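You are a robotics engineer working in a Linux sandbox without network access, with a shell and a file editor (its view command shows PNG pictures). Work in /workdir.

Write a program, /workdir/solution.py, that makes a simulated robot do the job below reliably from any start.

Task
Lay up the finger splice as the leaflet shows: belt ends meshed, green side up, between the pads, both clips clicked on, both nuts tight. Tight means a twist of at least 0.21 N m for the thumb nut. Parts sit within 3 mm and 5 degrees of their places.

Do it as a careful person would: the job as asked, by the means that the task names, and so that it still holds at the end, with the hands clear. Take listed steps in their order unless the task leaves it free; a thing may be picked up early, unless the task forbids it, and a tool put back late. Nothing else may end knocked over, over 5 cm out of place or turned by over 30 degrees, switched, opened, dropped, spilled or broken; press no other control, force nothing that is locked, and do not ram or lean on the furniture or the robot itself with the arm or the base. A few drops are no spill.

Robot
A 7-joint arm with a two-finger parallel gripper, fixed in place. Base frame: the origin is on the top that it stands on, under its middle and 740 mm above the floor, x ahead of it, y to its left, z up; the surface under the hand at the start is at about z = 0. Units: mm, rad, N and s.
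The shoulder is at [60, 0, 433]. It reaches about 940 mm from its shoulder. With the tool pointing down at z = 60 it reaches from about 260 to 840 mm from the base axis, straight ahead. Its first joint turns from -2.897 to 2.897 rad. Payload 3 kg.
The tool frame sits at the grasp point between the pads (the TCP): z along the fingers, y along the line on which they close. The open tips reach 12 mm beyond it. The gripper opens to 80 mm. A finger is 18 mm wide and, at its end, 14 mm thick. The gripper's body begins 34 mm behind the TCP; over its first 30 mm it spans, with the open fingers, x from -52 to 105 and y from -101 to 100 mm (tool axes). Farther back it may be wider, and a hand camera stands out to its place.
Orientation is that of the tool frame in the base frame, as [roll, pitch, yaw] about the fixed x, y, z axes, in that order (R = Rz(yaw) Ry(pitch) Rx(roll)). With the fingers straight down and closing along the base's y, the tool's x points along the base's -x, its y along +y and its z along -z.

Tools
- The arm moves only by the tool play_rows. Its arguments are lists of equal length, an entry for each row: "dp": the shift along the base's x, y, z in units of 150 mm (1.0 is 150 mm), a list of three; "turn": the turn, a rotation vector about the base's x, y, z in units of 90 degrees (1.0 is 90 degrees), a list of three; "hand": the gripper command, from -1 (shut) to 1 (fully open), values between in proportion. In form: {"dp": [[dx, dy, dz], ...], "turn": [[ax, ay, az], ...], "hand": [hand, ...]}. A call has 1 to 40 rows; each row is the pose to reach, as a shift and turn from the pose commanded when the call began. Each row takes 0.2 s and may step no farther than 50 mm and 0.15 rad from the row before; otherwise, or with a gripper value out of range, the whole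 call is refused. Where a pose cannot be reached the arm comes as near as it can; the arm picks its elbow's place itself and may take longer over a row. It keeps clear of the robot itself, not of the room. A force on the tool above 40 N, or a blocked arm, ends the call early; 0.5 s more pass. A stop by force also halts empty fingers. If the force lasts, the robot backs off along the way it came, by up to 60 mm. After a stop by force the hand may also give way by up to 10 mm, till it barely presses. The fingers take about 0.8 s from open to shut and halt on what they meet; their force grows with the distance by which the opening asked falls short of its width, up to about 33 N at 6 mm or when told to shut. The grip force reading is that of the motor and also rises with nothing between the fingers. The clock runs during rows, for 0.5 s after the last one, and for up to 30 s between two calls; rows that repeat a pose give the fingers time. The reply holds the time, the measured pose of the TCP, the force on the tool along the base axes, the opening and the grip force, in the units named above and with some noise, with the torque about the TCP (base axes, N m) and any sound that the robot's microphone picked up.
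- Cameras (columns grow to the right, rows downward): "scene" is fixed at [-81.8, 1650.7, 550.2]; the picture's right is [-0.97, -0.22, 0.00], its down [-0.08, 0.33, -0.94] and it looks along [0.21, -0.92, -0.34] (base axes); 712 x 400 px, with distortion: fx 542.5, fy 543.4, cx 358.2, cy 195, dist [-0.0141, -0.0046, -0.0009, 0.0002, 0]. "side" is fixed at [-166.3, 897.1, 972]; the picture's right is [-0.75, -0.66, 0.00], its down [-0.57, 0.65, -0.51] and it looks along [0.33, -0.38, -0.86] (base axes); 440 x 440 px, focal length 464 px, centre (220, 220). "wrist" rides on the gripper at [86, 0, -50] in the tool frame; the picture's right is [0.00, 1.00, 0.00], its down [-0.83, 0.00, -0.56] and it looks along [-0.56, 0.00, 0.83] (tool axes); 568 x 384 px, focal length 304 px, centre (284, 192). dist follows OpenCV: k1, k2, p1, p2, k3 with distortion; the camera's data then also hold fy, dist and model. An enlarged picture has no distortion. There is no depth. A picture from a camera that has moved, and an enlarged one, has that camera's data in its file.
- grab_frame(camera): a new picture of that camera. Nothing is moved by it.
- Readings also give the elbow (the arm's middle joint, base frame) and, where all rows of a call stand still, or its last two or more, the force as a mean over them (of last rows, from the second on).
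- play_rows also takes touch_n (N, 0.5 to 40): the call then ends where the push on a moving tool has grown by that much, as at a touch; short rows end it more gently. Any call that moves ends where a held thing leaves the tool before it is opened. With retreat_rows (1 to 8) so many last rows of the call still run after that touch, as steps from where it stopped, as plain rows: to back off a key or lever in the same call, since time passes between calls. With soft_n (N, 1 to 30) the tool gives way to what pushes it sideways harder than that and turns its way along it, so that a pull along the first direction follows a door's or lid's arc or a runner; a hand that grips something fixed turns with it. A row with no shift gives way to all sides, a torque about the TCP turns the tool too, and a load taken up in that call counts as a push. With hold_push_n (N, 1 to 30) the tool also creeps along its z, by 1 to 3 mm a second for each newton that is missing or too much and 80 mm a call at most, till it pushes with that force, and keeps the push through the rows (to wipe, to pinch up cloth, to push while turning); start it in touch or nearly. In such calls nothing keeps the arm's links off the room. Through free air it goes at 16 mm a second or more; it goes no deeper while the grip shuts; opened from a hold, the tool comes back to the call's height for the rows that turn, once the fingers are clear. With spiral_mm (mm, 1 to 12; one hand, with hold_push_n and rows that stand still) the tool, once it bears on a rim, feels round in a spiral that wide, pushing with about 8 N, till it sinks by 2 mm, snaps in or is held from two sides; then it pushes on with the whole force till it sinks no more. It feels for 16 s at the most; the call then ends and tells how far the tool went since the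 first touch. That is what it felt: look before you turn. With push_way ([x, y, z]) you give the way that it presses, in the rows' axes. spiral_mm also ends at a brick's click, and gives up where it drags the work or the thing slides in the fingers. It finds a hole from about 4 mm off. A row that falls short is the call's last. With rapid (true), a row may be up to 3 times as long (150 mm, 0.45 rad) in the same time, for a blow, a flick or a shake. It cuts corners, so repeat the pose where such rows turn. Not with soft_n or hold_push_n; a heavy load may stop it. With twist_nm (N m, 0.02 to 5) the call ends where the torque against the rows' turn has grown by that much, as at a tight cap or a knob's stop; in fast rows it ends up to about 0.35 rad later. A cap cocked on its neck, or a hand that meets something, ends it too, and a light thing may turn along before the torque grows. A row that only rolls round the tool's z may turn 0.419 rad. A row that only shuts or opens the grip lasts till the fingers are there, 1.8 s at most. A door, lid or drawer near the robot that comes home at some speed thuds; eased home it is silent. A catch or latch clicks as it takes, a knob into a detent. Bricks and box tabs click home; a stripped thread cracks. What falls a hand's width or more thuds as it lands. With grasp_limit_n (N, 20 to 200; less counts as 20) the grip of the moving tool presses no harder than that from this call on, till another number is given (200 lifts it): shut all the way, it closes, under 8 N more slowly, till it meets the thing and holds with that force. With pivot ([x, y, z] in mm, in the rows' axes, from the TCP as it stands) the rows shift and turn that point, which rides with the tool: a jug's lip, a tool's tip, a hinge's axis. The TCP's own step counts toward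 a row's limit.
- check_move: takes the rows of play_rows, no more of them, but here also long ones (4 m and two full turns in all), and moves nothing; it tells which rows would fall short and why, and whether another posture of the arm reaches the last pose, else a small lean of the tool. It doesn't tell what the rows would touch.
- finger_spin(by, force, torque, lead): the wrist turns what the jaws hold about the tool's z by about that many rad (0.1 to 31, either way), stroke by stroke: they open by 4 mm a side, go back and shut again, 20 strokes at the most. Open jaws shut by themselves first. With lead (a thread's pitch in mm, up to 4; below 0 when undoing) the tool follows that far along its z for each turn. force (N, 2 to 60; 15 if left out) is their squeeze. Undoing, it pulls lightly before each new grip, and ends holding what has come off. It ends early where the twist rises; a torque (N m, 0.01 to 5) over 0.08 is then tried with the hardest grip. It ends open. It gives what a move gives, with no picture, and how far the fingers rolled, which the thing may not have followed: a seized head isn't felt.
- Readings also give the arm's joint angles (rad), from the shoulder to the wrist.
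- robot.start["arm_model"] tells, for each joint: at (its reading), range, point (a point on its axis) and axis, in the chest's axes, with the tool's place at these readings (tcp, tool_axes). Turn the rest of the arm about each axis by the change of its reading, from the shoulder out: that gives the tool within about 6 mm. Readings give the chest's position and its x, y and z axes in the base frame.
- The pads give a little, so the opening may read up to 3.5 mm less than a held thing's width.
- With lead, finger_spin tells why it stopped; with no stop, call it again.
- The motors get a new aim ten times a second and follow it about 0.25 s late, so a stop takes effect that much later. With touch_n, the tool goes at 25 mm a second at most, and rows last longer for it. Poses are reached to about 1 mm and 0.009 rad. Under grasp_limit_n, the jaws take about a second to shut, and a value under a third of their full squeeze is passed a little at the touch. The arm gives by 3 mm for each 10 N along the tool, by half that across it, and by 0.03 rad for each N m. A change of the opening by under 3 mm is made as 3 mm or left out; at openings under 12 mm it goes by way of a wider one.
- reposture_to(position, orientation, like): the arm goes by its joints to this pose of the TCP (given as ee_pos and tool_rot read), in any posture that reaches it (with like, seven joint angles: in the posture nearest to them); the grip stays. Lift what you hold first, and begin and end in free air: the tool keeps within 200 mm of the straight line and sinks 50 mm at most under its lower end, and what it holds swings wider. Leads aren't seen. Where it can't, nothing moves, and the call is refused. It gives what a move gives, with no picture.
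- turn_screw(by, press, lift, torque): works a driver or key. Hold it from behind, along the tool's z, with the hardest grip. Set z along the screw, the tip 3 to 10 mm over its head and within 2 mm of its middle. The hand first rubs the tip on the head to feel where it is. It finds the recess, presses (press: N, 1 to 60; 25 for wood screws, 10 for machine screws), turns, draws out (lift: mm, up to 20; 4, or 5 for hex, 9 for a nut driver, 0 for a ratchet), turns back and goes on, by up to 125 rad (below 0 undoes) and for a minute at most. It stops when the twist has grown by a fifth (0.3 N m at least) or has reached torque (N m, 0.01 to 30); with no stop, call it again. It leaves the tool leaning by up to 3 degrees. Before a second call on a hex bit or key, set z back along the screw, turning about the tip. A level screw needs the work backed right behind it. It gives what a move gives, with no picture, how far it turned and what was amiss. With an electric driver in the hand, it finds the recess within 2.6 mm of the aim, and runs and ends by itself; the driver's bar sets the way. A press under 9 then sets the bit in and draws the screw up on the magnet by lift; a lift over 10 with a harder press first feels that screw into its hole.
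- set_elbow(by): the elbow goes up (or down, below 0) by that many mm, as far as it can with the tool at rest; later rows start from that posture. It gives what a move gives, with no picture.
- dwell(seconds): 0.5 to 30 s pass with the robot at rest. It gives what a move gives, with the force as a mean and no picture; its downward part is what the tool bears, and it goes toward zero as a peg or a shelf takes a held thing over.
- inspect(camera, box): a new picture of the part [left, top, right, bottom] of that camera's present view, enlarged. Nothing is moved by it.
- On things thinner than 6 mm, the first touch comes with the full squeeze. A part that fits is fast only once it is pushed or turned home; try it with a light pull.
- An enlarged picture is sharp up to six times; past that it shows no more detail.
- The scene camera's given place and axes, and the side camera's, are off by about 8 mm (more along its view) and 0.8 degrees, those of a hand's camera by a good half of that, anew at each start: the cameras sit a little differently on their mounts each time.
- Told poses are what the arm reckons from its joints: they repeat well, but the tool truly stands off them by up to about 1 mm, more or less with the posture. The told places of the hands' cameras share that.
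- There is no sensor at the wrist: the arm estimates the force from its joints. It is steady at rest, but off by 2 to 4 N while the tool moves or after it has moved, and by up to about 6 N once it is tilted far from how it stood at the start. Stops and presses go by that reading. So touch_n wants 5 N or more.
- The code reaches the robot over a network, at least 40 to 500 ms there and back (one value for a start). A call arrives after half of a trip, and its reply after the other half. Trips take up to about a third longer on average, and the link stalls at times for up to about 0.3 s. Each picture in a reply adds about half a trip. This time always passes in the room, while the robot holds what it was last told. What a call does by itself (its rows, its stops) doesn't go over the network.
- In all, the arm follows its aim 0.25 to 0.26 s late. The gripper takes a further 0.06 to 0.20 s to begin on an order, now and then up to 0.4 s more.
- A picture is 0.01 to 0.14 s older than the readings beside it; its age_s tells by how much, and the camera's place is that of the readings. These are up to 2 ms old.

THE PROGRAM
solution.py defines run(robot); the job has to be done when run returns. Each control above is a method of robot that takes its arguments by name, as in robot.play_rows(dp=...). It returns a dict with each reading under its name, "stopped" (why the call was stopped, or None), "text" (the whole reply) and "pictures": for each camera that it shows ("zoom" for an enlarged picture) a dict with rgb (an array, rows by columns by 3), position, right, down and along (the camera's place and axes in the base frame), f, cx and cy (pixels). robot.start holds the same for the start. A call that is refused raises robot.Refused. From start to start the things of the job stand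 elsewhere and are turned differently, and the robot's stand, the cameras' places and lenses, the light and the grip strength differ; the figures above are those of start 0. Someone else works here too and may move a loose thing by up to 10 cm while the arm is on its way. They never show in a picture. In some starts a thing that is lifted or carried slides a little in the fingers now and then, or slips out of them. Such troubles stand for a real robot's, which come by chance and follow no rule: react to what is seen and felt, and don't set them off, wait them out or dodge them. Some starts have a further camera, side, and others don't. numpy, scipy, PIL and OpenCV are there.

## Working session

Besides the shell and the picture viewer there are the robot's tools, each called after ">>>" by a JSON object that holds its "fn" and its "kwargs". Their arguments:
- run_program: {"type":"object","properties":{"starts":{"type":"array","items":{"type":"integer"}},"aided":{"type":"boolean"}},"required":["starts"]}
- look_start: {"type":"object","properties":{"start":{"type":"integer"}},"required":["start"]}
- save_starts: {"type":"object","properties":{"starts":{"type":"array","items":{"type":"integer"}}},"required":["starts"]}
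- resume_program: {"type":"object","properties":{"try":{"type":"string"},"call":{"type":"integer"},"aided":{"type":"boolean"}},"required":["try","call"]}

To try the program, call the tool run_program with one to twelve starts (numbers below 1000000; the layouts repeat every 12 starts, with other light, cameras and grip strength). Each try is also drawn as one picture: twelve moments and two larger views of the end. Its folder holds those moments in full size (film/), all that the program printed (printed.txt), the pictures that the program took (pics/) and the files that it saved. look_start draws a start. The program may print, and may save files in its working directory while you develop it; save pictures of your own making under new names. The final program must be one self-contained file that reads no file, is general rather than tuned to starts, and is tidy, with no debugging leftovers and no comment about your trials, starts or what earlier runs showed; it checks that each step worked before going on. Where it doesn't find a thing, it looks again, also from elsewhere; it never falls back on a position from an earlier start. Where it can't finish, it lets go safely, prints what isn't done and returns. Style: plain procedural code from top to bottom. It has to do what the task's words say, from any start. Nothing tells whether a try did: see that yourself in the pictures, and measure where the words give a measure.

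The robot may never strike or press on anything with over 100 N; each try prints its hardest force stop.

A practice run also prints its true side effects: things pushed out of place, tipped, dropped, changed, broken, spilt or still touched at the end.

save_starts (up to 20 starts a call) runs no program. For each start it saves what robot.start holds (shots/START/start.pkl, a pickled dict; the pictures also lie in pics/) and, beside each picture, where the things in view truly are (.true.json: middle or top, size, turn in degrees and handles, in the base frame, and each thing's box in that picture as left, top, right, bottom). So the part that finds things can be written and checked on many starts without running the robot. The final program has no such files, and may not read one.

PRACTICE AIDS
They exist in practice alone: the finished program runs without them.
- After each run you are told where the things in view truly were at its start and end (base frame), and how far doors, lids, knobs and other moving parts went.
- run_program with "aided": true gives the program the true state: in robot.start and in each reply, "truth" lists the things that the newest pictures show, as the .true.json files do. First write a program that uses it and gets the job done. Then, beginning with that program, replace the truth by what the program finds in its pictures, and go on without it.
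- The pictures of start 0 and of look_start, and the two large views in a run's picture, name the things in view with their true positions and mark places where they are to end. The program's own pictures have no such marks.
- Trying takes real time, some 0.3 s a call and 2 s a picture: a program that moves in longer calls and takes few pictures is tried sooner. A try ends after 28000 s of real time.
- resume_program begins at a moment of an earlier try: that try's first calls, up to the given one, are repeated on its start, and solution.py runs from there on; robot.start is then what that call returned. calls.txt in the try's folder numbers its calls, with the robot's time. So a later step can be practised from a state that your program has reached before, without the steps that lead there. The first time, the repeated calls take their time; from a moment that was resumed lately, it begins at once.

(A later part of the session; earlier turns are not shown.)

```bash
cd /workdir; ls; wc -l src/*.py; cat dev/mk.sh; ls runs | tail -30
```

```text
dev
pics
runs
shots
solution.py
src
start0
  188 src/a_geometry.py
  439 src/b_vision.py
  238 src/c_arm.py
  110 src/d_survey.py
  193 src/e_plan.py
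  427 src/f_job.py
 1595 total
#!/bin/bash
# builds core.py (clean) and solution.py (clean + optional debug tail)
cd /workdir
python3 - "$1" <<'P'
import sys,glob
t='\n\n'.join(open(f).read() for f in sorted(glob.glob('src/*.py')))
open('dev/core.py','w').write(t)
if sys.argv[1]: t+='\n\n'+open('dev/'+sys.argv[1]).read()
open('solution.py','w').write(t)
P
045_start130
045_start131
045_start132
045_start133
045_start134
045_start135
046_start6
047_start8
048_start131
049_start136
049_start137
049_start138
049_start139
049_start140
049_start141
049_start142
049_start143
049_start144
049_start145
049_start146
049_start147
050_start148
050_start149
050_start150
050_start151
050_start152
050_start153
050_start154
050_start155
tmp
```

```bash
cd /workdir; cat src/a_geometry.py src/b_vision.py
```

```text
"""Lay up a finger splice in its jig: pad, two belt ends, two clips, pad, plate and two nuts.

Lengths are in mm and poses are 4 x 4 matrices. Every thing is modelled as a few convex solids,
which serve both to find it in the wrist camera's pictures and to keep the hand clear of it.
What is known about the work cell is kept in one dict, `cell`.
"""
import functools
import itertools

import cv2
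import numpy as np
from numpy.linalg import inv, norm
from scipy.ndimage import map_coordinates
from scipy.optimize import least_squares
from scipy.spatial import ConvexHull
from scipy.spatial.transform import Rotation


# ---------------------------------------------------------------- poses

def turn(x=0.0, y=0.0, z=0.0):
    """Rotation by so many degrees about the fixed x, y and z axes, in that order."""
    return Rotation.from_euler('xyz', [x, y, z], degrees=True).as_matrix()


def frame(place=(0, 0, 0), axes=np.eye(3)):
    pose = np.eye(4)
    pose[:3, :3], pose[:3, 3] = axes, place
    return pose


def carry(pose, points):
    """Points given in the pose's own frame, as they lie outside it."""
    return np.asarray(points, float) @ pose[:3, :3].T + pose[:3, 3]


def nudge(pose, step):
    """The pose shifted by step[:3] and turned about its own origin by the rotation vector step[3:]."""
    return frame(pose[:3, 3] + step[:3], Rotation.from_rotvec(step[3:]).as_matrix() @ pose[:3, :3])


def offset(pose, origin):
    """The step that nudges origin into pose."""
    return np.r_[pose[:3, 3] - origin[:3, 3], Rotation.from_matrix(pose[:3, :3] @ origin[:3, :3].T).as_rotvec()]


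def apart(one, other):
    """How much two poses differ, with a degree counted about as a mm."""
    return norm(offset(one, other) * (1, 1, 1, 60, 60, 60))


def raised(pose, height):
    return frame((0, 0, height)) @ pose


def bearing(vector):
    return np.degrees(np.arctan2(vector[1], vector[0]))


def wrap(degrees):
    return (degrees + 180) % 360 - 180


# ---------------------------------------------------------------- solids

def slab(x0, x1, y0, y1, z0, z1, chamfer=0.0):
    """A box; like every solid, it is given by its corners."""
    corners = np.array(list(itertools.product((x0, x1), (y0, y1), (z0, z1))), float)
    if not chamfer:
        return corners
    inward = np.sign(corners.mean(0) - corners) * chamfer
    return np.concatenate([corners + inward * keep for keep in 1 - np.eye(3)])


def lathe(x, y, profile, sides=16):
    """An upright round solid, from a profile of (radius, height)."""
    angles = np.arange(sides) * 2 * np.pi / sides
    return np.array([(x + r * np.cos(a), y + r * np.sin(a), z) for r, z in profile for a in angles])


def extrude(axis, low, high, section):
    return np.array([np.insert(np.array(point, float), axis, end) for end in (low, high) for point in section])


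def mirrored(solids, axis):
    return solids + [solid * np.where(np.arange(3) == axis, -1, 1) for solid in solids]


def face_planes(solid):
    planes = []
    for plane in ConvexHull(solid).equations:
        if not any(np.abs(plane - other).max() < 1e-4 for other in planes):
            planes.append(plane)
    return np.array(planes)


def distance(faces, points):
    """A lower bound of each point's distance from the solids with these faces; negative inside."""
    return np.min([(points @ planes[:, :3].T + planes[:, 3]).max(1) for planes in faces], axis=0)


def shape(solids, step, holes=()):
    """A model: its solids, their faces, and points along the edges with the two faces that meet there.

    A hole is (x, y, z, radius, facing) and adds a circle on a level face.
    """
    faces = [face_planes(solid) for solid in solids]
    rows = []
    for solid, planes in zip(solids, faces):
        on = np.abs(solid @ planes[:, :3].T + planes[:, 3]) < 1e-4
        for i, j in zip(*np.nonzero(np.triu(on.T.astype(int) @ on, 1) >= 2)):
            first, last = solid[on[:, i] & on[:, j]][[0, -1]]
            length = norm(last - first)
            count = max(1, int(length / step))
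            rows += [(first + (last - first) * (k + 0.5) / count, (last - first) / length, planes[i, :3], planes[j, :3])
                     for k in range(count)]
    rows = np.array(rows)
    point, _, one, other = rows.transpose(1, 0, 2)
    covered = np.minimum(distance(faces, point + 0.05 * (one - other)), distance(faces, point + 0.05 * (other - one)))
    rows = rows[(covered > 0) | (distance(faces, point + 0.05 * (one + other)) < 0)]
    for x, y, z, radius, facing in holes:
        rim = [((x + radius * c, y + radius * s, z), (-s, c, 0), (0, 0, facing), (0, 0, 0))
               for c, s in ((np.cos(a), np.sin(a)) for a in np.arange(20) * np.pi / 10)]
        rows = np.r_[rows, rim]
    corners = np.concatenate(solids)
    return dict(solids=solids, faces=faces, corners=corners, points=rows[:, 0], tangents=rows[:, 1],
                normals=rows[:, 2:], middle=(corners.min(0) + corners.max(0)) / 2,
                radius=norm(corners.max(0) - corners.min(0)) / 2)


# ---------------------------------------------------------------- the things of the job

def jig_solids():
    """The jig about the middle of its foot, with x along the belt."""
    wall = [(20.5, 16), (29.5, 16), (29.5, 37), (22.5, 37), (20.5, 34)]
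    guide = [(20.5, 16), (32.5, 16), (32.5, 37), (22.5, 37), (20.5, 34)]
    end = mirrored([extrude(0, 106, 145, guide), lathe(122, 28, [(2.5, 37), (2.5, 43.2), (1.3, 45)], 8)], 1)
    end += [slab(145.5, 153, -32.5, 32.5, 16, 33, 1.2), slab(46, 145, -14, 14, 16, 26, 0.8),
            slab(28.5, 31.5, -20, 20, 16, 19)]
    side = [extrude(0, -28, 28, wall), lathe(0, 48, [(8, 16), (8, 39.5), (6.5, 41)]),
            lathe(0, 48, [(4, 41), (4, 64.9), (3, 66.4)])]
    return [slab(-175, 175, -66, 66, 0, 16, 2)] + mirrored(end, 0) + mirrored(side, 1)


def belt_solids():
    """A belt end with its three and a half fingers towards +x."""
    pitch = 40 / 3.5
    fingers = [[(47, y - pitch / 2), (47, y + pitch / 2), (79, y + 0.45), (79, y - 0.45)]
               for y in 20 - pitch * np.array([0.5, 1.5, 2.5])]
    fingers.append([(47, -20), (47, pitch / 2 - 20), (79, -19.55), (79, -20)])
    return [slab(-79, 47, -20, 20, -2.5, 2.5)] + [extrude(2, -2.5, 2.5, outline) for outline in fingers]


@functools.lru_cache(None)
def hand_shape(opening):
    """The hand in the tool frame, with its fingers so far apart."""
    tip = slab(-9, 9, 0, 14, -5.5, 12)
    shank = np.r_[extrude(0, -9, 9, [(6, -5.5), (15, -5.5)]), extrude(0, -11, 11, [(14, -35), (33, -35)])]
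    fingers = mirrored([solid + (0, opening / 2, 0) for solid in (tip, shank)], 1)
    body = extrude(1, -101, 101, [(-20, -34), (20, -34), (32, -75), (32, -100), (-32, -100), (-32, -75)])
    camera = extrude(1, -23, 23, [(96, -43), (106, -63), (89, -79), (30, -95), (30, -80), (76, -56)])
    wrist = [lathe(0, 0, [(46, -100), (46, -200)], 8), slab(-30, 30, -88, 0, -140, -105),
             lathe(0, 0, [(55, -150), (85, -175), (85, -250), (50, -265)], 8)]
    return shape(fingers + [body, camera, slab(-52, -30, -16, 16, -85, -47)] + wrist, 7)


JIG = shape(jig_solids(), 3)
JIG_FOOT = shape(jig_solids()[:1], 5)
LEAFLET = shape([extrude(0, -210, 210, [(92, 0), (-64, 265), (-96, 0)])], 10)
STAND = shape([slab(-190, 147, -130, 215, 68, 103), lathe(40, 0, [(100, 100), (90, 500)], 8)], 15)
# The forearm's end, in the tool frame turned so that x points to the wrist's middle.
WRIST_MIDDLE = np.array([88.0, 0.0, -207.0])
WRIST = shape([lathe(0, 0, [(50, -45), (50, 100), (30, 128)], 8) @ turn(x=90) + WRIST_MIDDLE], 12)
SHAPES = {
    'pad': shape([slab(-28, 28, -20, 20, -5, 5, 1.5)], 1.5),
    'belt': shape(belt_solids(), 2),
    'upturned belt': shape(belt_solids(), 2),
    'clip': shape([slab(-8.6, 8.6, -18, 18, -14.5, -8.2, 1.1), slab(-8.8, 8.8, -35.7, 35.7, -8.2, 0.4),
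                   slab(-9, 9, -17, 17, 0.4, 14.5, 2.2)], 1.5,
                  [(0, y, z, 3, up) for y in (-28, 28) for z, up in ((-8.2, -1), (0.4, 1))]),
    'plate': shape([slab(-24.8, 24.8, -61.8, 61.8, -5.85, 5.85)], 2,
                   [(0, y, 5.85 * up, 4.75, up) for y in (-48, 48) for up in (-1, 1)]),
    'nut': shape([lathe(0, 0, [(14.6, -4), (14.6, 8.9)], 24), lathe(0, 0, [(9.6, -9), (9.6, -4)], 24)], 2,
                 [(0, 0, 8.9 * up, 4.35, up) for up in (-1, 1)]),
}
# The soft pad as it looks in a grip across its length, and across its width.
SQUEEZED_PAD = {56: shape([slab(-26.8, 26.8, -20.2, 20.2, -5, 5, 1.5)], 1.5),
                40: shape([slab(-28.2, 28.2, -18.8, 18.8, -5, 5, 1.5)], 1.5)}
# ---------------------------------------------------------------- pictures

def make_view(cell, picture):
    """A wrist picture with all that is needed to measure in it."""
    rgb = picture['rgb'].astype(np.float32)
    light = cv2.GaussianBlur((rgb / 255) ** 2.2, (0, 0), 0.8)
    return dict(rgb=rgb, light=light, soft=255 * light ** 0.23, f=picture['f'],
                centre=np.array([picture['cx'], picture['cy']], float), tool=cell['tool'],
                pose=cell['tool'] @ cell['mount'], opening=round(cell['opening']))


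def project(view, points):
    local = carry(inv(view['pose']), points)
    return view['centre'] + view['f'] * local[..., :2] / np.maximum(local[..., 2:], 1.0)


def on_level(view, pixel, height):
    """Where the ray through a pixel meets the level of that height."""
    ray = view['pose'][:3, :3] @ np.r_[(pixel - view['centre']) / view['f'], 1]
    return view['pose'][:3, 3] + ray * (height - view['pose'][2, 3]) / min(ray[2], -1e-3)


def pixel_size(view, point):
    """How many mm a pixel spans at that point."""
    return norm(point - view['pose'][:3, 3]) / view['f']


def in_picture(view, pixels, border=3):
    return ((pixels > border) & (pixels < np.array(view['rgb'].shape[1::-1]) - border)).all(-1)


def sample(image, pixels):
    pixels = (pixels - 0.5).astype(np.float32)
    return cv2.remap(image, pixels[..., 0], pixels[..., 1], cv2.INTER_LINEAR, borderMode=cv2.BORDER_REPLICATE)


def silhouette(view, solids, pose):
    """The pixels that these solids cover; what of them lies behind the camera is cut off."""
    mask = np.zeros(view['rgb'].shape[:2], np.uint8)
    for solid in solids:
        corners = carry(pose, solid)
        depth = (corners - view['pose'][:3, 3]) @ view['pose'][:3, 2] - 15
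        front, behind = np.nonzero(depth > 0)[0], np.nonzero(depth <= 0)[0]
        cuts = [(corners[i] * depth[j] - corners[j] * depth[i]) / (depth[j] - depth[i]) for i in front for j in behind]
        if len(front):
            pixels = project(view, np.vstack([corners[front]] + cuts)) - 0.5
            cv2.fillConvexPoly(mask, cv2.convexHull(np.int32(pixels * 16)), 1, shift=4)
    return mask


def hidden(faces, points, eye, grow):
    """Which points these solids, grown by so much, hide from the eye."""
    result = np.zeros(len(points), bool)
    for planes in faces:
        rate = (eye - points) @ planes[:, :3].T
        share = (grow - points @ planes[:, :3].T - planes[:, 3]) / np.where(np.abs(rate) < 1e-9, 1e-9, rate)
        result |= np.where(rate < 0, share, 0).max(1).clip(0) < np.where(rate >= 0, share, 1).min(1)
    return result


# ---------------------------------------------------------------- fitting a model to the edges in pictures

def visible_edges(model, pose, view, others):
    """The model's outline and sharp edges in this view, as points and tangents in the base frame."""
    eye = view['pose'][:3, 3]
    local_eye = carry(inv(pose), eye)
    facing = np.einsum('nkj,nj->nk', model['normals'], local_eye - model['points']) > 0
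    sharp = (model['normals'][:, 0] * model['normals'][:, 1]).sum(1) < 0.6
    points = carry(pose, model['points'])
    showing = (facing[:, 0] != facing[:, 1]) | (facing[:, 0] & sharp)
    keep = np.nonzero(showing & in_picture(view, project(view, points)))[0]
    keep = keep[~hidden(model['faces'], model['points'][keep], local_eye, -0.05)]
    blockers = [(hand_shape(view['opening'])['faces'][:4], view['tool'], 2.5)]
    for faces, place, grow in blockers + [(other['faces'], place, -0.3) for other, place in others]:
        keep = keep[~hidden(faces, carry(inv(place), points[keep]), carry(inv(place), eye), grow)]
    return points[keep], model['tangents'][keep] @ pose[:3, :3].T


def edge_pixels(view, points, tangents):
    """Edge points in the picture, with the directions along and across the edge."""
    pixels = project(view, points)
    along = project(view, points + tangents) - pixels
    along /= np.maximum(norm(along, axis=1, keepdims=True), 1e-9)
    return pixels, along, along[:, ::-1] * (-1, 1)


def scan(model, pose, view, span, others=()):
    """The pose shifted, by up to so many mm each way, to where its edges best lie on the picture's."""
    points, tangents = visible_edges(model, pose, view, others)
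    if len(points) < 12:
        return pose
    points, tangents = points[::1 + len(points) // 500], tangents[::1 + len(points) // 500]
    across = edge_pixels(view, points, tangents)[2]
    sideways = np.linspace(-span, span, 25)
    shifts = np.array(list(itertools.product(sideways, sideways, sideways[::4]))) @ view['pose'][:3, :3].T
    slopes = np.dstack(np.gradient(cv2.GaussianBlur(view['soft'].mean(2), (0, 0), 0.7))[::-1])
    merit = np.sqrt(np.abs((sample(slopes, project(view, points + shifts[:, None])) * across).sum(2))).mean(1)
    return frame(shifts[merit.argmax()]) @ pose


def match_edges(view, points, tangents, reach):
    """Looks across each edge point, so many pixels far, for the edge in the picture.

    Gives the directions across, how far off the edge was found, and its strength.
    """
    pixels, along, across = edge_pixels(view, points, tangents)
    steps = np.arange(-reach - 1, reach + 1.01, 0.5)
    line = pixels[:, None] + across[:, None] * steps[:, None]
    light = sum(sample(view['light'], line + along[:, None] * side) for side in (-1.5, 0, 1.5)) / 3
    contrast, slope = (norm(profile[:, 2:] - profile[:, :-2], axis=2) for profile in (255 * light ** 0.23, light))
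    here = contrast[:, 1:-1]
    peaks = (here >= contrast[:, :-2]) & (here > contrast[:, 2:])
    merit = peaks * np.sqrt(here) * np.exp(-1.4 * (steps[2:-2] / reach) ** 2)
    rows, best = np.arange(len(points)), merit.argmax(1)
    found, strength = merit[rows, best] > 0, here[rows, best]
    # The lens blurs the light itself, so an edge lies where that is steepest rather than the tone.
    near = np.clip(best[:, None] + np.arange(-1, 4), 1, slope.shape[1] - 2)
    best = near[rows, slope[rows[:, None], near].argmax(1)]
    before, here, after = (slope[rows, best + k] for k in (-1, 0, 1))
    fine = np.clip(0.25 * (before - after) / np.minimum(before - 2 * here + after, -1e-9), -0.3, 0.3)
    return across, found * (steps[1:-1][best] + fine), found * strength


def fit(model, pose, views, slack, reaches, others=(), axes=np.eye(3)):
    """Fits the pose to the pictures; slack says how far it may be off, in mm and rad along the given axes.

    Gives the pose and the share of the visible edge points that the pictures bear out.
< truncated lines 316-359 >
...  guesses = []
        for yaw in range(0, 180, 4):
            u, v = np.abs(patch @ turn(z=yaw)[:2, :2]).transpose(2, 0, 1)
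            foot, beds = (u < 175) & (v < 66), (u > 46) & (u < 145) & (v < 14)
            dark, bright = foot & ~beds, (u < 190) & (v < 85) & ~foot | beds
            merit = cv2.matchTemplate(plan, np.float32(bright / bright.sum() - dark / dark.sum()), cv2.TM_CCORR)
            row, column = np.unravel_index(merit.argmax(), merit.shape)
            guesses.append((merit.max(), x[row, column] + 200, y[row, column] + 200, yaw))
        _, x0, y0, yaw = max(guesses)
        pose = frame((x0, y0, 0), turn(z=bearing((x0, y0)) + wrap(2 * (yaw - bearing((x0, y0)))) / 2))
        slack = (20, 20, 10, 0.01, 0.01, 0.1)
        pose, _ = fit(JIG_FOOT, pose, [view], slack, (6, 4, 3))
        pose, support = fit(JIG, pose, [view], slack, (2, 2))
        support *= in_picture(view, project(view, carry(pose, JIG_FOOT['points']))).mean()
        if support > best_support:
            best, best_support = pose, support
    return best


def find_leaflet(cell, views):
    """The cream, printed panel that stands beside the jig and faces it."""
    u, v = np.meshgrid(np.linspace(-200, 200, 15), np.linspace(0.03, 0.97, 11))
    face = np.stack([u, 92 - 156 * v, 265 * v], -1).reshape(-1, 3)
    places = itertools.product((0, 180), range(-300, 301, 20), range(200, 421, 15), (-12, -6, 0, 6, 12))
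    poses = [cell['jig'] @ frame(axes=turn(z=side)) @ frame((along, -away, 0), turn(z=skew))
             for side, along, away, skew in places]
    points = np.array([carry(pose, face) for pose in poses])
    merit = 0
    for view in views:
        colour = cv2.blur(view['rgb'], (5, 5)) / cell['white'] + 0.01
        warmth = np.log(colour[..., 0] / colour[..., 2])
        strokes = cv2.morphologyEx(view['soft'].mean(2), cv2.MORPH_BLACKHAT, np.ones((5, 5))) > 12
        printed = cv2.blur(np.float32(strokes), (15, 15))
        panel = 0.5 * ((warmth > 0.02) & (warmth < 0.2)) + 0.7 * (printed > 0.03) - 0.45
        pixels = project(view, points)
        merit = merit + (sample(np.float32(panel), pixels) * in_picture(view, pixels)).sum(1)
    if merit.max() < 15:
        return None
    return fit(LEAFLET, poses[merit.argmax()], views, (20, 20, 0.2, 0.001, 0.001, 0.1), (10, 6, 4, 3))[0]


# ---------------------------------------------------------------- finding the loose parts

# The range of hue and the range of saturation in which each kind of part shows.
COLOURS = {'pad': (-12, 22, 0.42, 1), 'belt': (125, 160, 0.3, 1), 'upturned belt': (25, 60, 0.1, 0.35),
           'clip': (42, 62, 0.42, 1), 'nut': (35, 45, 0.42, 1)}

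# The ways a part may lie: its turn about x and y, the height of its middle, and the yaws that look different.
LIES = {
    'pad': [(0, 0, 5, 180), (90, 0, 20, 180)],
    'belt': [(0, 0, 16.5, 360), (0, 0, 2.5, 360)],
    'upturned belt': [(180, 0, 2.5, 360)],
    'clip': [(0, 0, 14.5, 180), (0, 90, 9, 360), (0, 180, 14.5, 180)],
    'nut': [(0, 0, 9, 1), (0, 180, 9, 1), (0, 90, 15, 360)],
}


def underside(kind, pose):
    return carry(pose, SHAPES[kind]['corners'])[:, 2].min()


def levelled(kind, pose):
    """The pose of a part if it settled on its nearest side, as low as it reaches now."""
    upright = 2 if 'belt' in kind else np.abs(pose[2, :3]).argmax()
    settle = Rotation.align_vectors([(0, 0, 1)], [pose[:3, upright] * np.copysign(1, pose[2, upright])])[0]
    level = nudge(pose, np.r_[0, 0, 0, settle.as_rotvec()])
    return raised(level, underside(kind, pose) - underside(kind, level))


def fit_anyhow(kind, pose, views, others):
    """Fits a part that may lie tilted. A slight tilt hardly shows, so it counts as level where that fits as well."""
    model = SHAPES[kind]
    pose, support = fit(model, pose, views, (8, 8, 8, 0.2, 0.2, 0.2), (8, 6, 4, 3, 2, 2), others)
    level, level_support = fit(model, levelled(kind, pose), views, (3, 3, 3, 0.001, 0.001, 0.05), (3, 2, 2), others)
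    tilt = norm(offset(level, pose)[3:5])
    return (level, level_support) if level_support > support - 0.05 + 0.3 * tilt else (pose, support)


def colour_mask(cell, view, kind):
    hue, saturation, value = cv2.split(cv2.cvtColor(np.float32(view['rgb'] / cell['white']), cv2.COLOR_RGB2HSV))
    first, last, palest, richest = COLOURS[kind]
    return ((hue - first) % 360 < last - first) & (saturation > palest) & (saturation <= richest) & (value > 0.38)


def open_pixels(cell, view, kind):
    """Where a loose part could show: not behind fingers, stand or leaflet, nor on a laid part of like colour."""
    alike = [SHAPES[other] for other in (('clip', 'nut') if kind in ('clip', 'nut') else (kind,))]
    covered = np.zeros(view['rgb'].shape[:2], np.uint8)
    for model, pose in cell['laid']:
        covered[silhouette(view, model['solids'], pose) > 0] = any(model is other for other in alike)
    covered |= silhouette(view, hand_shape(view['opening'])['solids'][:4], view['tool'])
    for model, pose in cell['tall']:
        covered |= silhouette(view, model['solids'], pose)
    return cv2.dilate(covered, np.ones((5, 5))) == 0


def likeness(cell, view, kind, pose, free):
    """How well the picture's colours agree with the part's silhouette, and how much of the part is in sight."""
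    model = SHAPES[kind]
    pixels = project(view, carry(pose, model['points']))
    in_sight = (in_picture(view, pixels) & (sample(np.float32(free), pixels[None])[0] > 0.5)).mean()
    outline = (silhouette(view, model['solids'], pose) > 0) & free
    around = (cv2.dilate(np.uint8(outline), np.ones((13, 13))) > 0) & free & ~outline
    colour = view['rgb'] / cell['white']
    floor = (colour.max(2) < 0.42) & (silhouette(view, JIG['solids'], cell['jig']) == 0)
    farther = (cv2.dilate(np.uint8(outline), np.ones((25, 25))) > 0) & free & ~outline & ~around
    if outline.sum() < 20 or (floor & farther).sum() > 0.4 * farther.sum():
        return 0.0, in_sight
    if kind == 'plate':
        steel = colour[outline]
        return np.mean((np.ptp(steel, axis=1) < 0.12) & (steel[:, 2] > np.maximum(0.33, steel[:, 0] - 0.02))), in_sight
    coloured = colour_mask(cell, view, kind)
    return (outline & coloured).sum() / (outline.sum() + (around & coloured).sum()), in_sight


def patches(view, kind, colour):
    """The patches of colour that are about as large as this kind of part, as (middle, mask); the largest first."""
    closed = cv2.morphologyEx(np.uint8(colour), cv2.MORPH_CLOSE, np.ones((3, 3)))
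    _, labels, stats, centres = cv2.connectedComponentsWithStats(closed)
    result = []
    for label in 1 + np.argsort(-stats[1:, cv2.CC_STAT_AREA]):
        point = on_level(view, centres[label] + 0.5, 10)
        share = stats[label, cv2.CC_STAT_AREA] * (pixel_size(view, point) / SHAPES[kind]['radius']) ** 2
        if 0.25 < share < 6 and norm(point[:2]) < 1050:
            result.append((centres[label] + 0.5, np.uint8(labels == label)))
    return result


def blob_guesses(view, kind, evidence, pixel):
    """For each way to lie, the poses whose silhouettes best explain the colour around this pixel.

    They are matched in a small picture as the camera would take it looking straight down.
    """
    model, eye, middle = SHAPES[kind], view['pose'][:3, 3], on_level(view, pixel, 10)
    zoom = 36 / model['radius']
    small = dict(rgb=np.zeros((100, 100)), f=zoom * (eye[2] - 10), pose=frame(eye, turn(x=180)), centre=0)
    small['centre'] = 50 - project(small, middle)
    x, y = np.meshgrid((np.arange(160) - 79.5) / zoom, (79.5 - np.arange(160)) / zoom)
    grid = project(view, middle + np.stack([x, y, 0 * x], -1))
    patch = sample(evidence, grid) * in_picture(view, grid, 0)
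    guesses = []
    for roll, pitch, height, span in LIES[kind]:
        trials = []
        for yaw in range(0, span, 4 if 'belt' in kind else 10):
            pose = frame(on_level(view, pixel, height), turn(roll, pitch, yaw))
            merit = cv2.matchTemplate(patch, np.float32(silhouette(small, model['solids'], pose)), cv2.TM_CCORR)
            row, column = np.unravel_index(merit.argmax(), merit.shape)
            shift = np.array([column - 30, 30 - row, 0]) * (eye[2] - height) / small['f']
            trials.append((merit.max(), yaw, frame(shift) @ pose))
        first = max(trials)
        guesses += [first] + sorted(trial for trial in trials if abs(wrap(trial[1] - first[1])) > 135)[-1:]
    best = max(guess[0] for guess in guesses)
    return [pose for merit, _, pose in guesses if merit > 0.8 * best]


def tumbled_guesses(cell, views, kind):
    """Poses, tilted any way and at any height, that fit the largest patch of the part's colour in each view."""
    points = SHAPES[kind]['points'][::1 + len(SHAPES[kind]['points']) // 200]
    clues = []
    for view in views:
        colour = colour_mask(cell, view, kind)
        for _, patch in patches(view, kind, colour & open_pixels(cell, view, kind))[:1]:
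            outline = cv2.findContours(patch, cv2.RETR_EXTERNAL, cv2.CHAIN_APPROX_NONE)[0][0][:, 0] + 0.5
            outside = cv2.distanceTransform(np.uint8(~colour), cv2.DIST_L2, 5)
            clues.append((view, outline[::1 + len(outline) // 60], outside))
    if len(clues) < 2:
        return []

    def misfit(step, start):
        errors = []
        for view, outline, outside in clues:
            pixels = project(view, carry(nudge(start, step), points))
            errors += [map_coordinates(outside, pixels.T[::-1] - 0.5, output=float, order=1, mode='nearest'),
                       norm(outline[:, None] - pixels, axis=2).min(1)]
        return np.concatenate(errors)

    middles = np.array([[on_level(view, outline.mean(0), level) for view, outline, _ in clues]
                        for level in range(5, 90, 5)])
    middle = middles[np.ptp(middles, axis=1).sum(1).argmin()].mean(0)
    fits = []
    for roll, pitch, _, span in LIES[kind]:
        for yaw in range(0, span, 45):
            start = frame(middle, turn(roll, pitch, yaw))
            result = least_squares(misfit, np.zeros(6), args=(start,), x_scale=(1, 1, 1, 0.03, 0.03, 0.03),
                                   loss='soft_l1', max_nfev=40)
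            fits.append((result.cost, nudge(start, result.x)))
    return [pose for _, pose in sorted(fits, key=lambda pair: pair[0])[:5]]


def plate_guesses(view, free, levels):
    """Poses of the plate from pairs of dark holes that, at these heights, lie as far apart as its own."""
    grey = view['soft'].mean(2)
    width = int(24 * view['f'] / view['pose'][2, 3]) | 1
    darkness = grey / cv2.morphologyEx(grey + 1, cv2.MORPH_CLOSE, np.ones((width, width)))
    holes = []
    for limit in (0.72, 0.85):
        _, _, stats, centres = cv2.connectedComponentsWithStats(np.uint8((darkness < limit) & free))
        for (area, pixel), level in itertools.product(zip(stats[1:, cv2.CC_STAT_AREA], centres[1:] + 0.5), levels):
            point = on_level(view, pixel, level)
            size = area * pixel_size(view, point) ** 2
            holes += [point] if 20 < size < 220 and all(norm(point - hole) > 3 for hole in holes) else []
    tops = [frame((a + b) / 2, turn(x=np.degrees(np.arcsin((b - a)[2] / norm(a - b))), z=bearing(a - b) + 90))
            for a, b in itertools.combinations(holes, 2) if abs(norm(a - b) - 96) < 8]
    return [top @ frame((0, 0, -6)) for top in tops]


def is_possible(cell, kind, pose):
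    """Whether a part could rest so: not sunk into the bench or the jig, and not in mid air."""
    part, height = (SHAPES[kind], pose), underside(kind, pose)
    borne = height < 20 or any(gap(part, thing) < 6 for thing in fixtures(cell))
    return borne and height > -3 and gap(part, (JIG_FOOT, cell['jig'])) > -3.5


def spot_parts(cell, view, kind, expected=()):
    """The parts of one kind that a view shows lying on the bench, as (quality, pose), the best first."""
    free = open_pixels(cell, view, kind)
    if kind == 'plate':
        guesses = [pose for pose in plate_guesses(view, free, [12])
                   if gap((SHAPES[kind], pose), (JIG_FOOT, cell['jig'])) > -5]
    else:
        colour = colour_mask(cell, view, kind) & free
        guesses = [pose for middle, patch in patches(view, kind, colour)
                   for pose in blob_guesses(view, kind, np.float32(patch) + colour - free, middle)]
    found = []
    for pose in guesses + list(expected):
        reaches = [max(2, round(reach / pixel_size(view, pose[:3, 3]))) for reach in (5, 3, 2, 1)]
        pose, support = fit(SHAPES[kind], pose, [view], (20, 20, 0.3, 0.004, 0.004, 0.3), reaches, fixtures(cell))
        agreement, in_sight = likeness(cell, view, kind, pose, free)
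        if agreement > 0.6 and in_sight > 0.4 and (kind != 'plate' or support > 0.68):
            usual = pose[2, 2] > 0.9 and (kind != 'belt' or pose[2, 3] > 10)
            found.append((agreement + 0.5 * support + 0.2 * in_sight + 0.05 * usual, pose))
    return distinct(kind, found)


def spot_anyhow(cell, views, kind, guesses):
    """The pose of one more part of this kind than is known, however it lies and on the jig too; or None."""
    scene = dict(cell, laid=cell['laid'] + [(SHAPES[part['kind']], part['pose']) for part in cell['loose']])
    frees = [open_pixels(scene, view, kind) for view in views]
    guesses = guesses + [pose for view in views for _, pose in spot_parts(scene, view, kind)]
    if kind == 'plate':
        guesses += [pose for view, free in zip(views, frees) for pose in plate_guesses(view, free, range(12, 90, 12))]
        guesses.sort(key=lambda pose: -fit(SHAPES[kind], pose, views, (8, 8, 8, 0.2, 0.2, 0.2), (8, 5, 3))[1])
        guesses = [pose @ frame(axes=turn(y=roll)) for pose in guesses[:8] for roll in (0, -20, 20)]
    else:
        guesses += tumbled_guesses(scene, views, kind)
    best, best_quality = None, 1.05
    for pose in guesses:
        pose, support = fit_anyhow(kind, pose, views, fixtures(scene))
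        likenesses = [likeness(scene, view, kind, pose, free) for view, free in zip(views, frees)]
        agreement, in_sight = np.mean(likenesses, axis=0)
        borne_out = support > (0.62 if kind == 'plate' else 0.45) and in_sight > 0.3
        if support + agreement > best_quality and borne_out and is_possible(cell, kind, pose):
            best, best_quality = pose, support + agreement
    return best


def distinct(kind, found):
    """Of sightings (quality, pose) at one place only the best, and the best of all first."""
    result = []
    for quality, pose in sorted(found, key=lambda sighting: -sighting[0]):
        level = [carry(inv(other), [np.r_[pose[:2, 3], other[2, 3]]]) for _, other in result]
        if all(distance(SHAPES[kind]['faces'], point)[0] > 8 for point in level):
            result.append((quality, pose))
    return result


def fixtures(cell):
    """All that stays where it is, as (model, pose)."""
    return [(JIG, cell['jig'])] + cell['tall'] + cell['laid']
```

```bash
cd /workdir; cat src/c_arm.py src/d_survey.py
```

```text
# ---------------------------------------------------------------- the arm

SHOULDER = np.array([60.0, 0.0, 433.0])
DOWN = np.diag([-1.0, 1.0, -1.0])
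# The wrist's yaw counts from here, so that no move turns it through its end stop.
LEAST_YAW = -125
WRIST_SWINGS = np.array([frame(axes=turn(z=swing)) for swing in sorted(range(-56, 57, 14), key=abs)])
# Shut fingers whose opening reads less than this hold nothing.
EMPTY = 2.5


class Slipped(Exception):
    """The held part has left the fingers, near the place given."""


def heading(yaw, pitch=0.0):
    """Tool axes with the camera looking towards yaw; a positive pitch leans the fingers that way too."""
    return turn(y=-pitch, z=yaw) @ DOWN


def backed(tool, length):
    """The tool pose drawn back along its fingers."""
    return tool @ frame((0, 0, -length))


def polar(tool):
    """A tool pose as the arm feels it: radius, azimuth, height, two leans and the wrist's yaw."""
    flat = tool[:2, 3] - SHOULDER[:2]
    axes = turn(z=-bearing(flat)) @ tool[:3, :3] @ DOWN
    tilt = np.arccos(np.clip(axes[2, 2], -1, 1))
    lean = np.cross((0, 0, 1), axes[:, 2]) / np.sinc(tilt / np.pi)
    yaw = bearing(Rotation.from_rotvec(-lean).apply(axes[:, 0]))
    return np.array([norm(flat), bearing(flat), tool[2, 3], lean[0], lean[1], (yaw - LEAST_YAW) % 360 + LEAST_YAW])


def from_polar(values):
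    radius, azimuth, height, lean_x, lean_y, yaw = values
    axes = Rotation.from_rotvec((lean_x, lean_y, 0)).as_matrix() @ heading(yaw)
    return frame(SHOULDER * (1, 1, 0), turn(z=azimuth)) @ frame((radius, 0, height), axes)


def wind_up(tool):
    """By how many degrees the wrist is turned from the middle of its range."""
    return abs(polar(tool)[5] - 45)


def wrist_poses(tool):
    """Where the wrist may stand: mostly towards the shoulder, but the arm may swing it round the tool either way."""
    poses = tool @ frame(axes=turn(z=bearing(carry(inv(tool), SHOULDER)))) @ WRIST_SWINGS
    return [pose for pose in poses if norm(carry(pose, WRIST_MIDDLE) - SHOULDER) < 720]


def strain(tool):
    """How awkward a tool pose is for the arm; infinite where the wrist is out of reach or may meet the bench."""
    local = carry(inv(tool), SHOULDER)
    wrist = (WRIST_MIDDLE[2] - local[2], norm(local[:2]) - WRIST_MIDDLE[0])
    stretch = norm(wrist)
    if not 235 < stretch < 719:
        return np.inf
    bend = bearing(wrist) - np.degrees(np.arccos((stretch ** 2 + 393 ** 2 - 327 ** 2) / (2 * 393 * stretch))) - 12
    height = min(carry(pose, WRIST['corners'])[:, 2].min() for pose in wrist_poses(tool))
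    if bend < -29 or height < 10:
        return np.inf
    return np.maximum(0, [(stretch - 700) / 6, (-15 - bend) / 8, (wind_up(tool) - 115) / 30, (40 - height) / 10]).sum()


def note(cell, reply):
    """Keeps a reply's readings."""
    cell['tool'] = frame(reply['ee_pos'], Rotation.from_euler('xyz', reply['tool_rot']).as_matrix())
    cell['opening'], cell['reply'] = reply['grip_width'], reply
    return reply


def spaced(keys, length, angle=0.13):
    """Poses on straight lines through the keys, in steps no greater than this."""
    poses = []
    for start, end in zip(keys, keys[1:]):
        step = offset(end, start)
        count = max(1, int(np.ceil(max(norm(step[:3]) / length, norm(step[3:]) / angle))))
        poses += [nudge(start, step * (k + 1) / count) for k in range(count)]
    return poses


def as_rows(cell, poses):
    """These poses as the arguments of play_rows."""
    steps = np.array([offset(pose, cell['aim']) for pose in poses])
    for before, step in zip(steps, steps[1:]):
        if norm(step[3:] - before[3:]) > np.pi:
            step[3:] *= 1 - 2 * np.pi / norm(step[3:])
    return dict(dp=(steps[:, :3] / 150).tolist(), turn=(steps[:, 3:] / (np.pi / 2)).tolist(),
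                hand=[cell['hand']] * len(poses))


def move(cell, keys, length=40.0, **options):
    """Moves the tool through these poses, so many mm to a row. Tells whether it went all the way unstopped.

    Rows count from the commanded pose, which no reply tells. So cell['aim'] keeps track of it: after a stop it
    lies on the rows' line, and what error creeps in is taken out bit by bit with the measured pose.
    """
    poses = spaced([cell['aim']] + keys + keys[-1:], length)
    while poses:
        batch, poses, before = poses[:24], poses[24:], cell['tool']
        reply = note(cell, cell['robot'].play_rows(**as_rows(cell, batch), **options))
        error = offset(cell['tool'], batch[-1])
        if reply['stopped'] or norm(error[:3]) > 6 or norm(error[3:]) > 0.06:
            nearest = min(spaced([cell['aim']] + batch, 0.3), key=lambda pose: apart(pose, cell['tool']))
            cell['aim'] = nearest if apart(nearest, cell['tool']) < 4 else cell['tool']
            check_grip(cell, before)
            return False
        cell['aim'] = nudge(batch[-1], 0.25 * error)
        check_grip(cell, before)
    return True


def check_grip(cell, before):
    """Raises Slipped if the part went during the last move, or had gone before it."""
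    just_now = 'left the tool' in str(cell['reply']['stopped'])
    if cell['held'] and (just_now or cell['opening'] < EMPTY):
        cell['held'] = None
        raise Slipped((cell['tool'] if just_now else before)[:3, 3])


def set_opening(cell, opening):
    """The opening that the fingers take from the next move on."""
    cell['hand'] = float(np.clip(opening / 40 - 1, -1, 1))


def work_fingers(cell, opening):
    set_opening(cell, opening)
    note(cell, cell['robot'].play_rows(**as_rows(cell, [cell['aim']] * 5)))


def reposture(cell, tool):
    """Goes to a pose in free air by the joints, which also brings the elbow back on top. Tells whether it could."""
    _, azimuth, _, _, _, yaw = polar(tool)
    like = [np.radians(azimuth), 0.0, 0.0, 2.1, 0.0, 1.2, -np.radians(yaw)]
    before, orientation = cell['tool'], Rotation.from_matrix(tool[:3, :3]).as_euler('xyz').tolist()
    try:
        reply = cell['robot'].reposture_to(position=tool[:3, 3].tolist(), orientation=orientation, like=like)
    except cell['robot'].Refused:
        return False
    note(cell, reply)
    cell['aim'] = cell['tool'] if reply['stopped'] else tool
    check_grip(cell, before)
    return True


def look(cell):
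    return make_view(cell, cell['robot'].grab_frame(camera='wrist')['pictures']['wrist'])


# ---------------------------------------------------------------- keeping clear

def gap(one, other):
    """About how far apart two things (model, pose) are, up to 30 mm."""
    least = 30.0
    for (model, pose), (solid, place) in ((one, other), (other, one)):
        points = carry(inv(place) @ pose, model['points'])
        for corners, planes in zip(solid['solids'], solid['faces']):
            near = points[((points > corners.min(0) - least) & (points < corners.max(0) + least)).all(1)]
            if len(near):
                least = min(least, distance([planes], near).min())
    return least


def is_clear(thing, things, margin):
    """Whether a thing keeps this far from the bench and the others; from the tall ones it keeps farther."""
    model, pose = thing
    if carry(pose, model['corners'])[:, 2].min() < min(margin, 1.0):
        return False
    for other, place in things:
        between = norm(carry(pose, model['middle']) - carry(place, other['middle'])) - model['radius'] - other['radius']
        if between < 30 and gap(thing, (other, place)) < (12 if other is LEAFLET else 5 if other is STAND else margin):
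            return False
    return True


def wrist_is_clear(poses, things):
    """Whether the wrist, standing in any of these ways, is clear of the things; the arm itself minds its stand."""
    return all(is_clear((WRIST, pose), [thing for thing in things if thing[0] is not STAND], 4) for pose in poses)


def surroundings(cell, but=None):
    """All that the hand has to keep clear of, as (model, pose)."""
    return fixtures(cell) + [(SHAPES[part['kind']], part['pose']) for part in cell['loose'] if part is not but]


def route(start, goal, height):
    """Key poses of a way that rises to this height, swings round the shoulder and sinks to the goal."""
    first, last = polar(start), polar(goal)
    swing = np.abs(last - first)[[1, 5]].max()
    for end in (first, last):
        end[2] = max(end[2], height)
        end[0] = max(end[0], 300) if swing > 15 else end[0]
    count = 1 + int(max(swing / 20, norm(start[:3, 3] - goal[:3, 3]) / 120))
    return [from_polar(first + (last - first) * k / count) for k in range(count + 1)] + [goal]


def clear_route(cell, goal):
    """The lowest way to the goal that is clear for the hand with what it holds, or None."""
    things = surroundings(cell)
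    moving = [(hand_shape(round(cell['opening'])), np.eye(4))]
    moving += [(SHAPES[cell['held']['kind']], cell['held']['pose'])] if cell['held'] else []
    for height in (0, 80, 100, 120, 150, 200, 260, 330):
        keys = route(cell['aim'], goal, height)
        tools = keys[:1] + spaced(keys[:-1], 20, 0.2)
        if all(is_clear((model, tool @ pose), things, 8) for tool in tools for model, pose in moving):
            return keys
    return None


def travel(cell, goal):
    """Goes to the goal by a clear way. Tells whether it got there."""
    keys = clear_route(cell, goal)
    return keys is not None and move(cell, keys, 20 if cell['held'] else 40)


def in_reach(cell, above, tool):
    """Whether the arm, as it stands now, can travel to the one pose and go on to the other."""
    keys = clear_route(cell, above)
    return keys is not None and 'fall short' not in cell['robot'].check_move(**as_rows(cell, keys + [tool]))['text']


def rise(cell):
    """Goes up to a pose that the arm reaches whichever way its wrist is turned."""
    _, azimuth, _, _, _, yaw = polar(cell['aim'])
    if not travel(cell, from_polar((480, azimuth, 370, 0, -0.4, np.clip(yaw, -100, 190)))):
        move(cell, [raised(cell['aim'], 120)])


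def tidy_arm(cell):
    """Where the elbow has swung out or the wrist has flipped over, takes the usual posture. Tells whether it did."""
    elbow = turn(z=-polar(cell['tool'])[1]) @ (cell['reply']['elbow'] - SHOULDER)
    if abs(elbow[1]) < 110 and abs(cell['reply']['joint angles'][4]) < 1.6:
        return False
    rise(cell)
    _, azimuth, _, _, _, yaw = polar(cell['aim'])
    return reposture(cell, from_polar((450, azimuth, 400, 0, 0, np.clip(yaw, -100, 190))))
# ---------------------------------------------------------------- getting to know the cell

def high_pose(cell, azimuth, radius=270, pitch=-17):
    """The tool pose in which the camera looks out from high up along an azimuth."""
    camera = SHOULDER * (1, 1, 0) + turn(z=azimuth) @ (radius, 0, 670)
    axes = heading(azimuth, pitch)
    return frame(camera - axes @ cell['mount'][:3, 3], axes)


def high_view(cell, *where):
    """A picture from such a pose, with the fingers shut out of the way."""
    set_opening(cell, 0)
    if not reposture(cell, high_pose(cell, *where)):
        move(cell, route(cell['aim'], high_pose(cell, *where), 0))
    return look(cell)


def come_free(cell, side):
    """Takes the usual posture high over the bench. An arm that is hooked round its stand first swings on past it."""
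    _, azimuth, height, _, _, yaw = polar(cell['aim'])
    set_opening(cell, 0)
    move(cell, [raised(cell['aim'], max(0, 420 - height))])
    for swing in range(0, 151, 25):
        if any(reposture(cell, high_pose(cell, side * goal)) for goal in (64, -22, -65)):
            return
        move(cell, [from_polar((480, azimuth + side * swing, 420, 0, 0, yaw * (1 - swing / 150)))])
    raise RuntimeError('the arm found no way over the bench')


def aimed_at(cell, target, yaw, pitch, away):
    """The tool pose that has the target in the middle of the picture, so far away."""
    axes = heading(yaw, pitch)
    return frame(target - axes @ carry(cell['mount'], (0, 0, away)), axes)


def solve_mount(cell, told_mount, sightings):
    """How the camera truly sits on the hand, and where the jig stands, from the jig's pose in several views."""
    def misfit(values):
        mount, jig = nudge(told_mount, values[:6]), nudge(cell['jig'], values[6:])
        errors = [offset(tool @ mount @ seen, jig) / (1, 1, 1, 0.012, 0.012, 0.003) * 700 / norm(seen[:3, 3])
                  for tool, seen in sightings]
        return np.r_[np.ravel(errors), values[:6] / (8, 8, 10, 0.01, 0.01, 0.01), jig[2] / (0.003, 0.003, np.inf, 0.6)]

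    values = least_squares(misfit, np.zeros(12), x_scale='jac', loss='soft_l1', f_scale=2).x
    cell['mount'], cell['jig'] = nudge(told_mount, values[:6]), nudge(cell['jig'], values[6:])


def sight_jig(cell, view, spans):
    """The jig's pose before the camera, with the tool's pose; nothing if the picture doesn't bear it out."""
    for span in spans:
        pose = scan(JIG, cell['jig'], view, span, cell['tall'])
        pose, support = fit(JIG, pose, [view], (10, 10, 10, 0.02, 0.02, 0.02), (5, 4, 3, 2, 2), cell['tall'])
        if support > 0.6:
            return [(view['tool'], inv(view['pose']) @ pose)]
    return []


def calibrate(cell):
    """Views the jig from several sides and distances, to correct the told place of the camera."""
    told_mount, sightings = cell['mount'], []
    for x, y, yaw, pitch, away in ((0, 0, 0, -30, 420), (0, 30, 90, -10, 300), (-40, 0, 150, 10, 260),
                                   (60, 0, 90, -25, 170), (0, -30, -80, -30, 330), (-50, 0, -90, 5, 170),
                                   (0, 0, 0, 0, 200)):
        tool = aimed_at(cell, carry(cell['jig'], (x, y, 25)), bearing(cell['jig'][:, 0]) + yaw, pitch, away)
        if strain(tool) < 2 and is_clear((hand_shape(0), tool), fixtures(cell), 15) and travel(cell, tool):
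            view = look(cell)
            sightings += sight_jig(cell, view, (24, 12, 40) if len(sightings) < 3 else (8, 16))
            solve_mount(cell, told_mount, sightings)
            cell['views'] += [view] if away > 250 else []
    if len(sightings) < 3:
        raise RuntimeError('the jig could not be measured')
    for view in cell['views']:
        view['pose'] = view['tool'] @ cell['mount']


def place_leaflet(cell):
    leaflet = find_leaflet(cell, cell['views'])
    if leaflet is not None:
        cell['tall'] = [(STAND, np.eye(4)), (LEAFLET, leaflet)]


def list_parts(cell, kind, views):
    """Replaces what is known of the loose parts of one kind by what these views show."""
    found = distinct(kind, [sighting for view in views for sighting in spot_parts(cell, view, kind)])
    cell['loose'] = [part for part in cell['loose'] if part['kind'] != kind]
    cell['loose'] += [dict(kind=kind, pose=pose) for _, pose in found[:cell['wanted'].count(kind)]]


def survey(cell):
    """Finds the jig, the leaflet and the loose parts, and calibrates the camera."""
    side = 1 if cell['tool'][1, 3] > 0 else -1
    come_free(cell, side)
    cell['views'] = [high_view(cell, side * azimuth) for azimuth in (64, 21, -22, -65)]
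    jig = find_jig(cell['views'])
    if jig is None:
        cell['views'] += [high_view(cell, side * azimuth, 330, -27) for azimuth in (-100, -45, 0, 45, 100)]
        jig = find_jig(cell['views'])
    if jig is None:
        raise RuntimeError('the jig was not found')
    cell['jig'], cell['white'] = jig, bench_colour(cell['views'])
    place_leaflet(cell)
    calibrate(cell)
    place_leaflet(cell)
    # The steps count the side of the jig that faces the leaflet as its back.
    if any(model is LEAFLET and carry(inv(cell['jig']), pose[:3, 3])[1] > 0 for model, pose in cell['tall']):
        cell['jig'] = cell['jig'] @ frame(axes=turn(z=180))
    for kind in dict.fromkeys(cell['wanted']):
        list_parts(cell, kind, cell['views'])
    # What lies close to the jig is taken first, while the jig is still low.
    cell['loose'].sort(key=lambda part: norm(part['pose'][:2, 3] - cell['jig'][:2, 3]))
```

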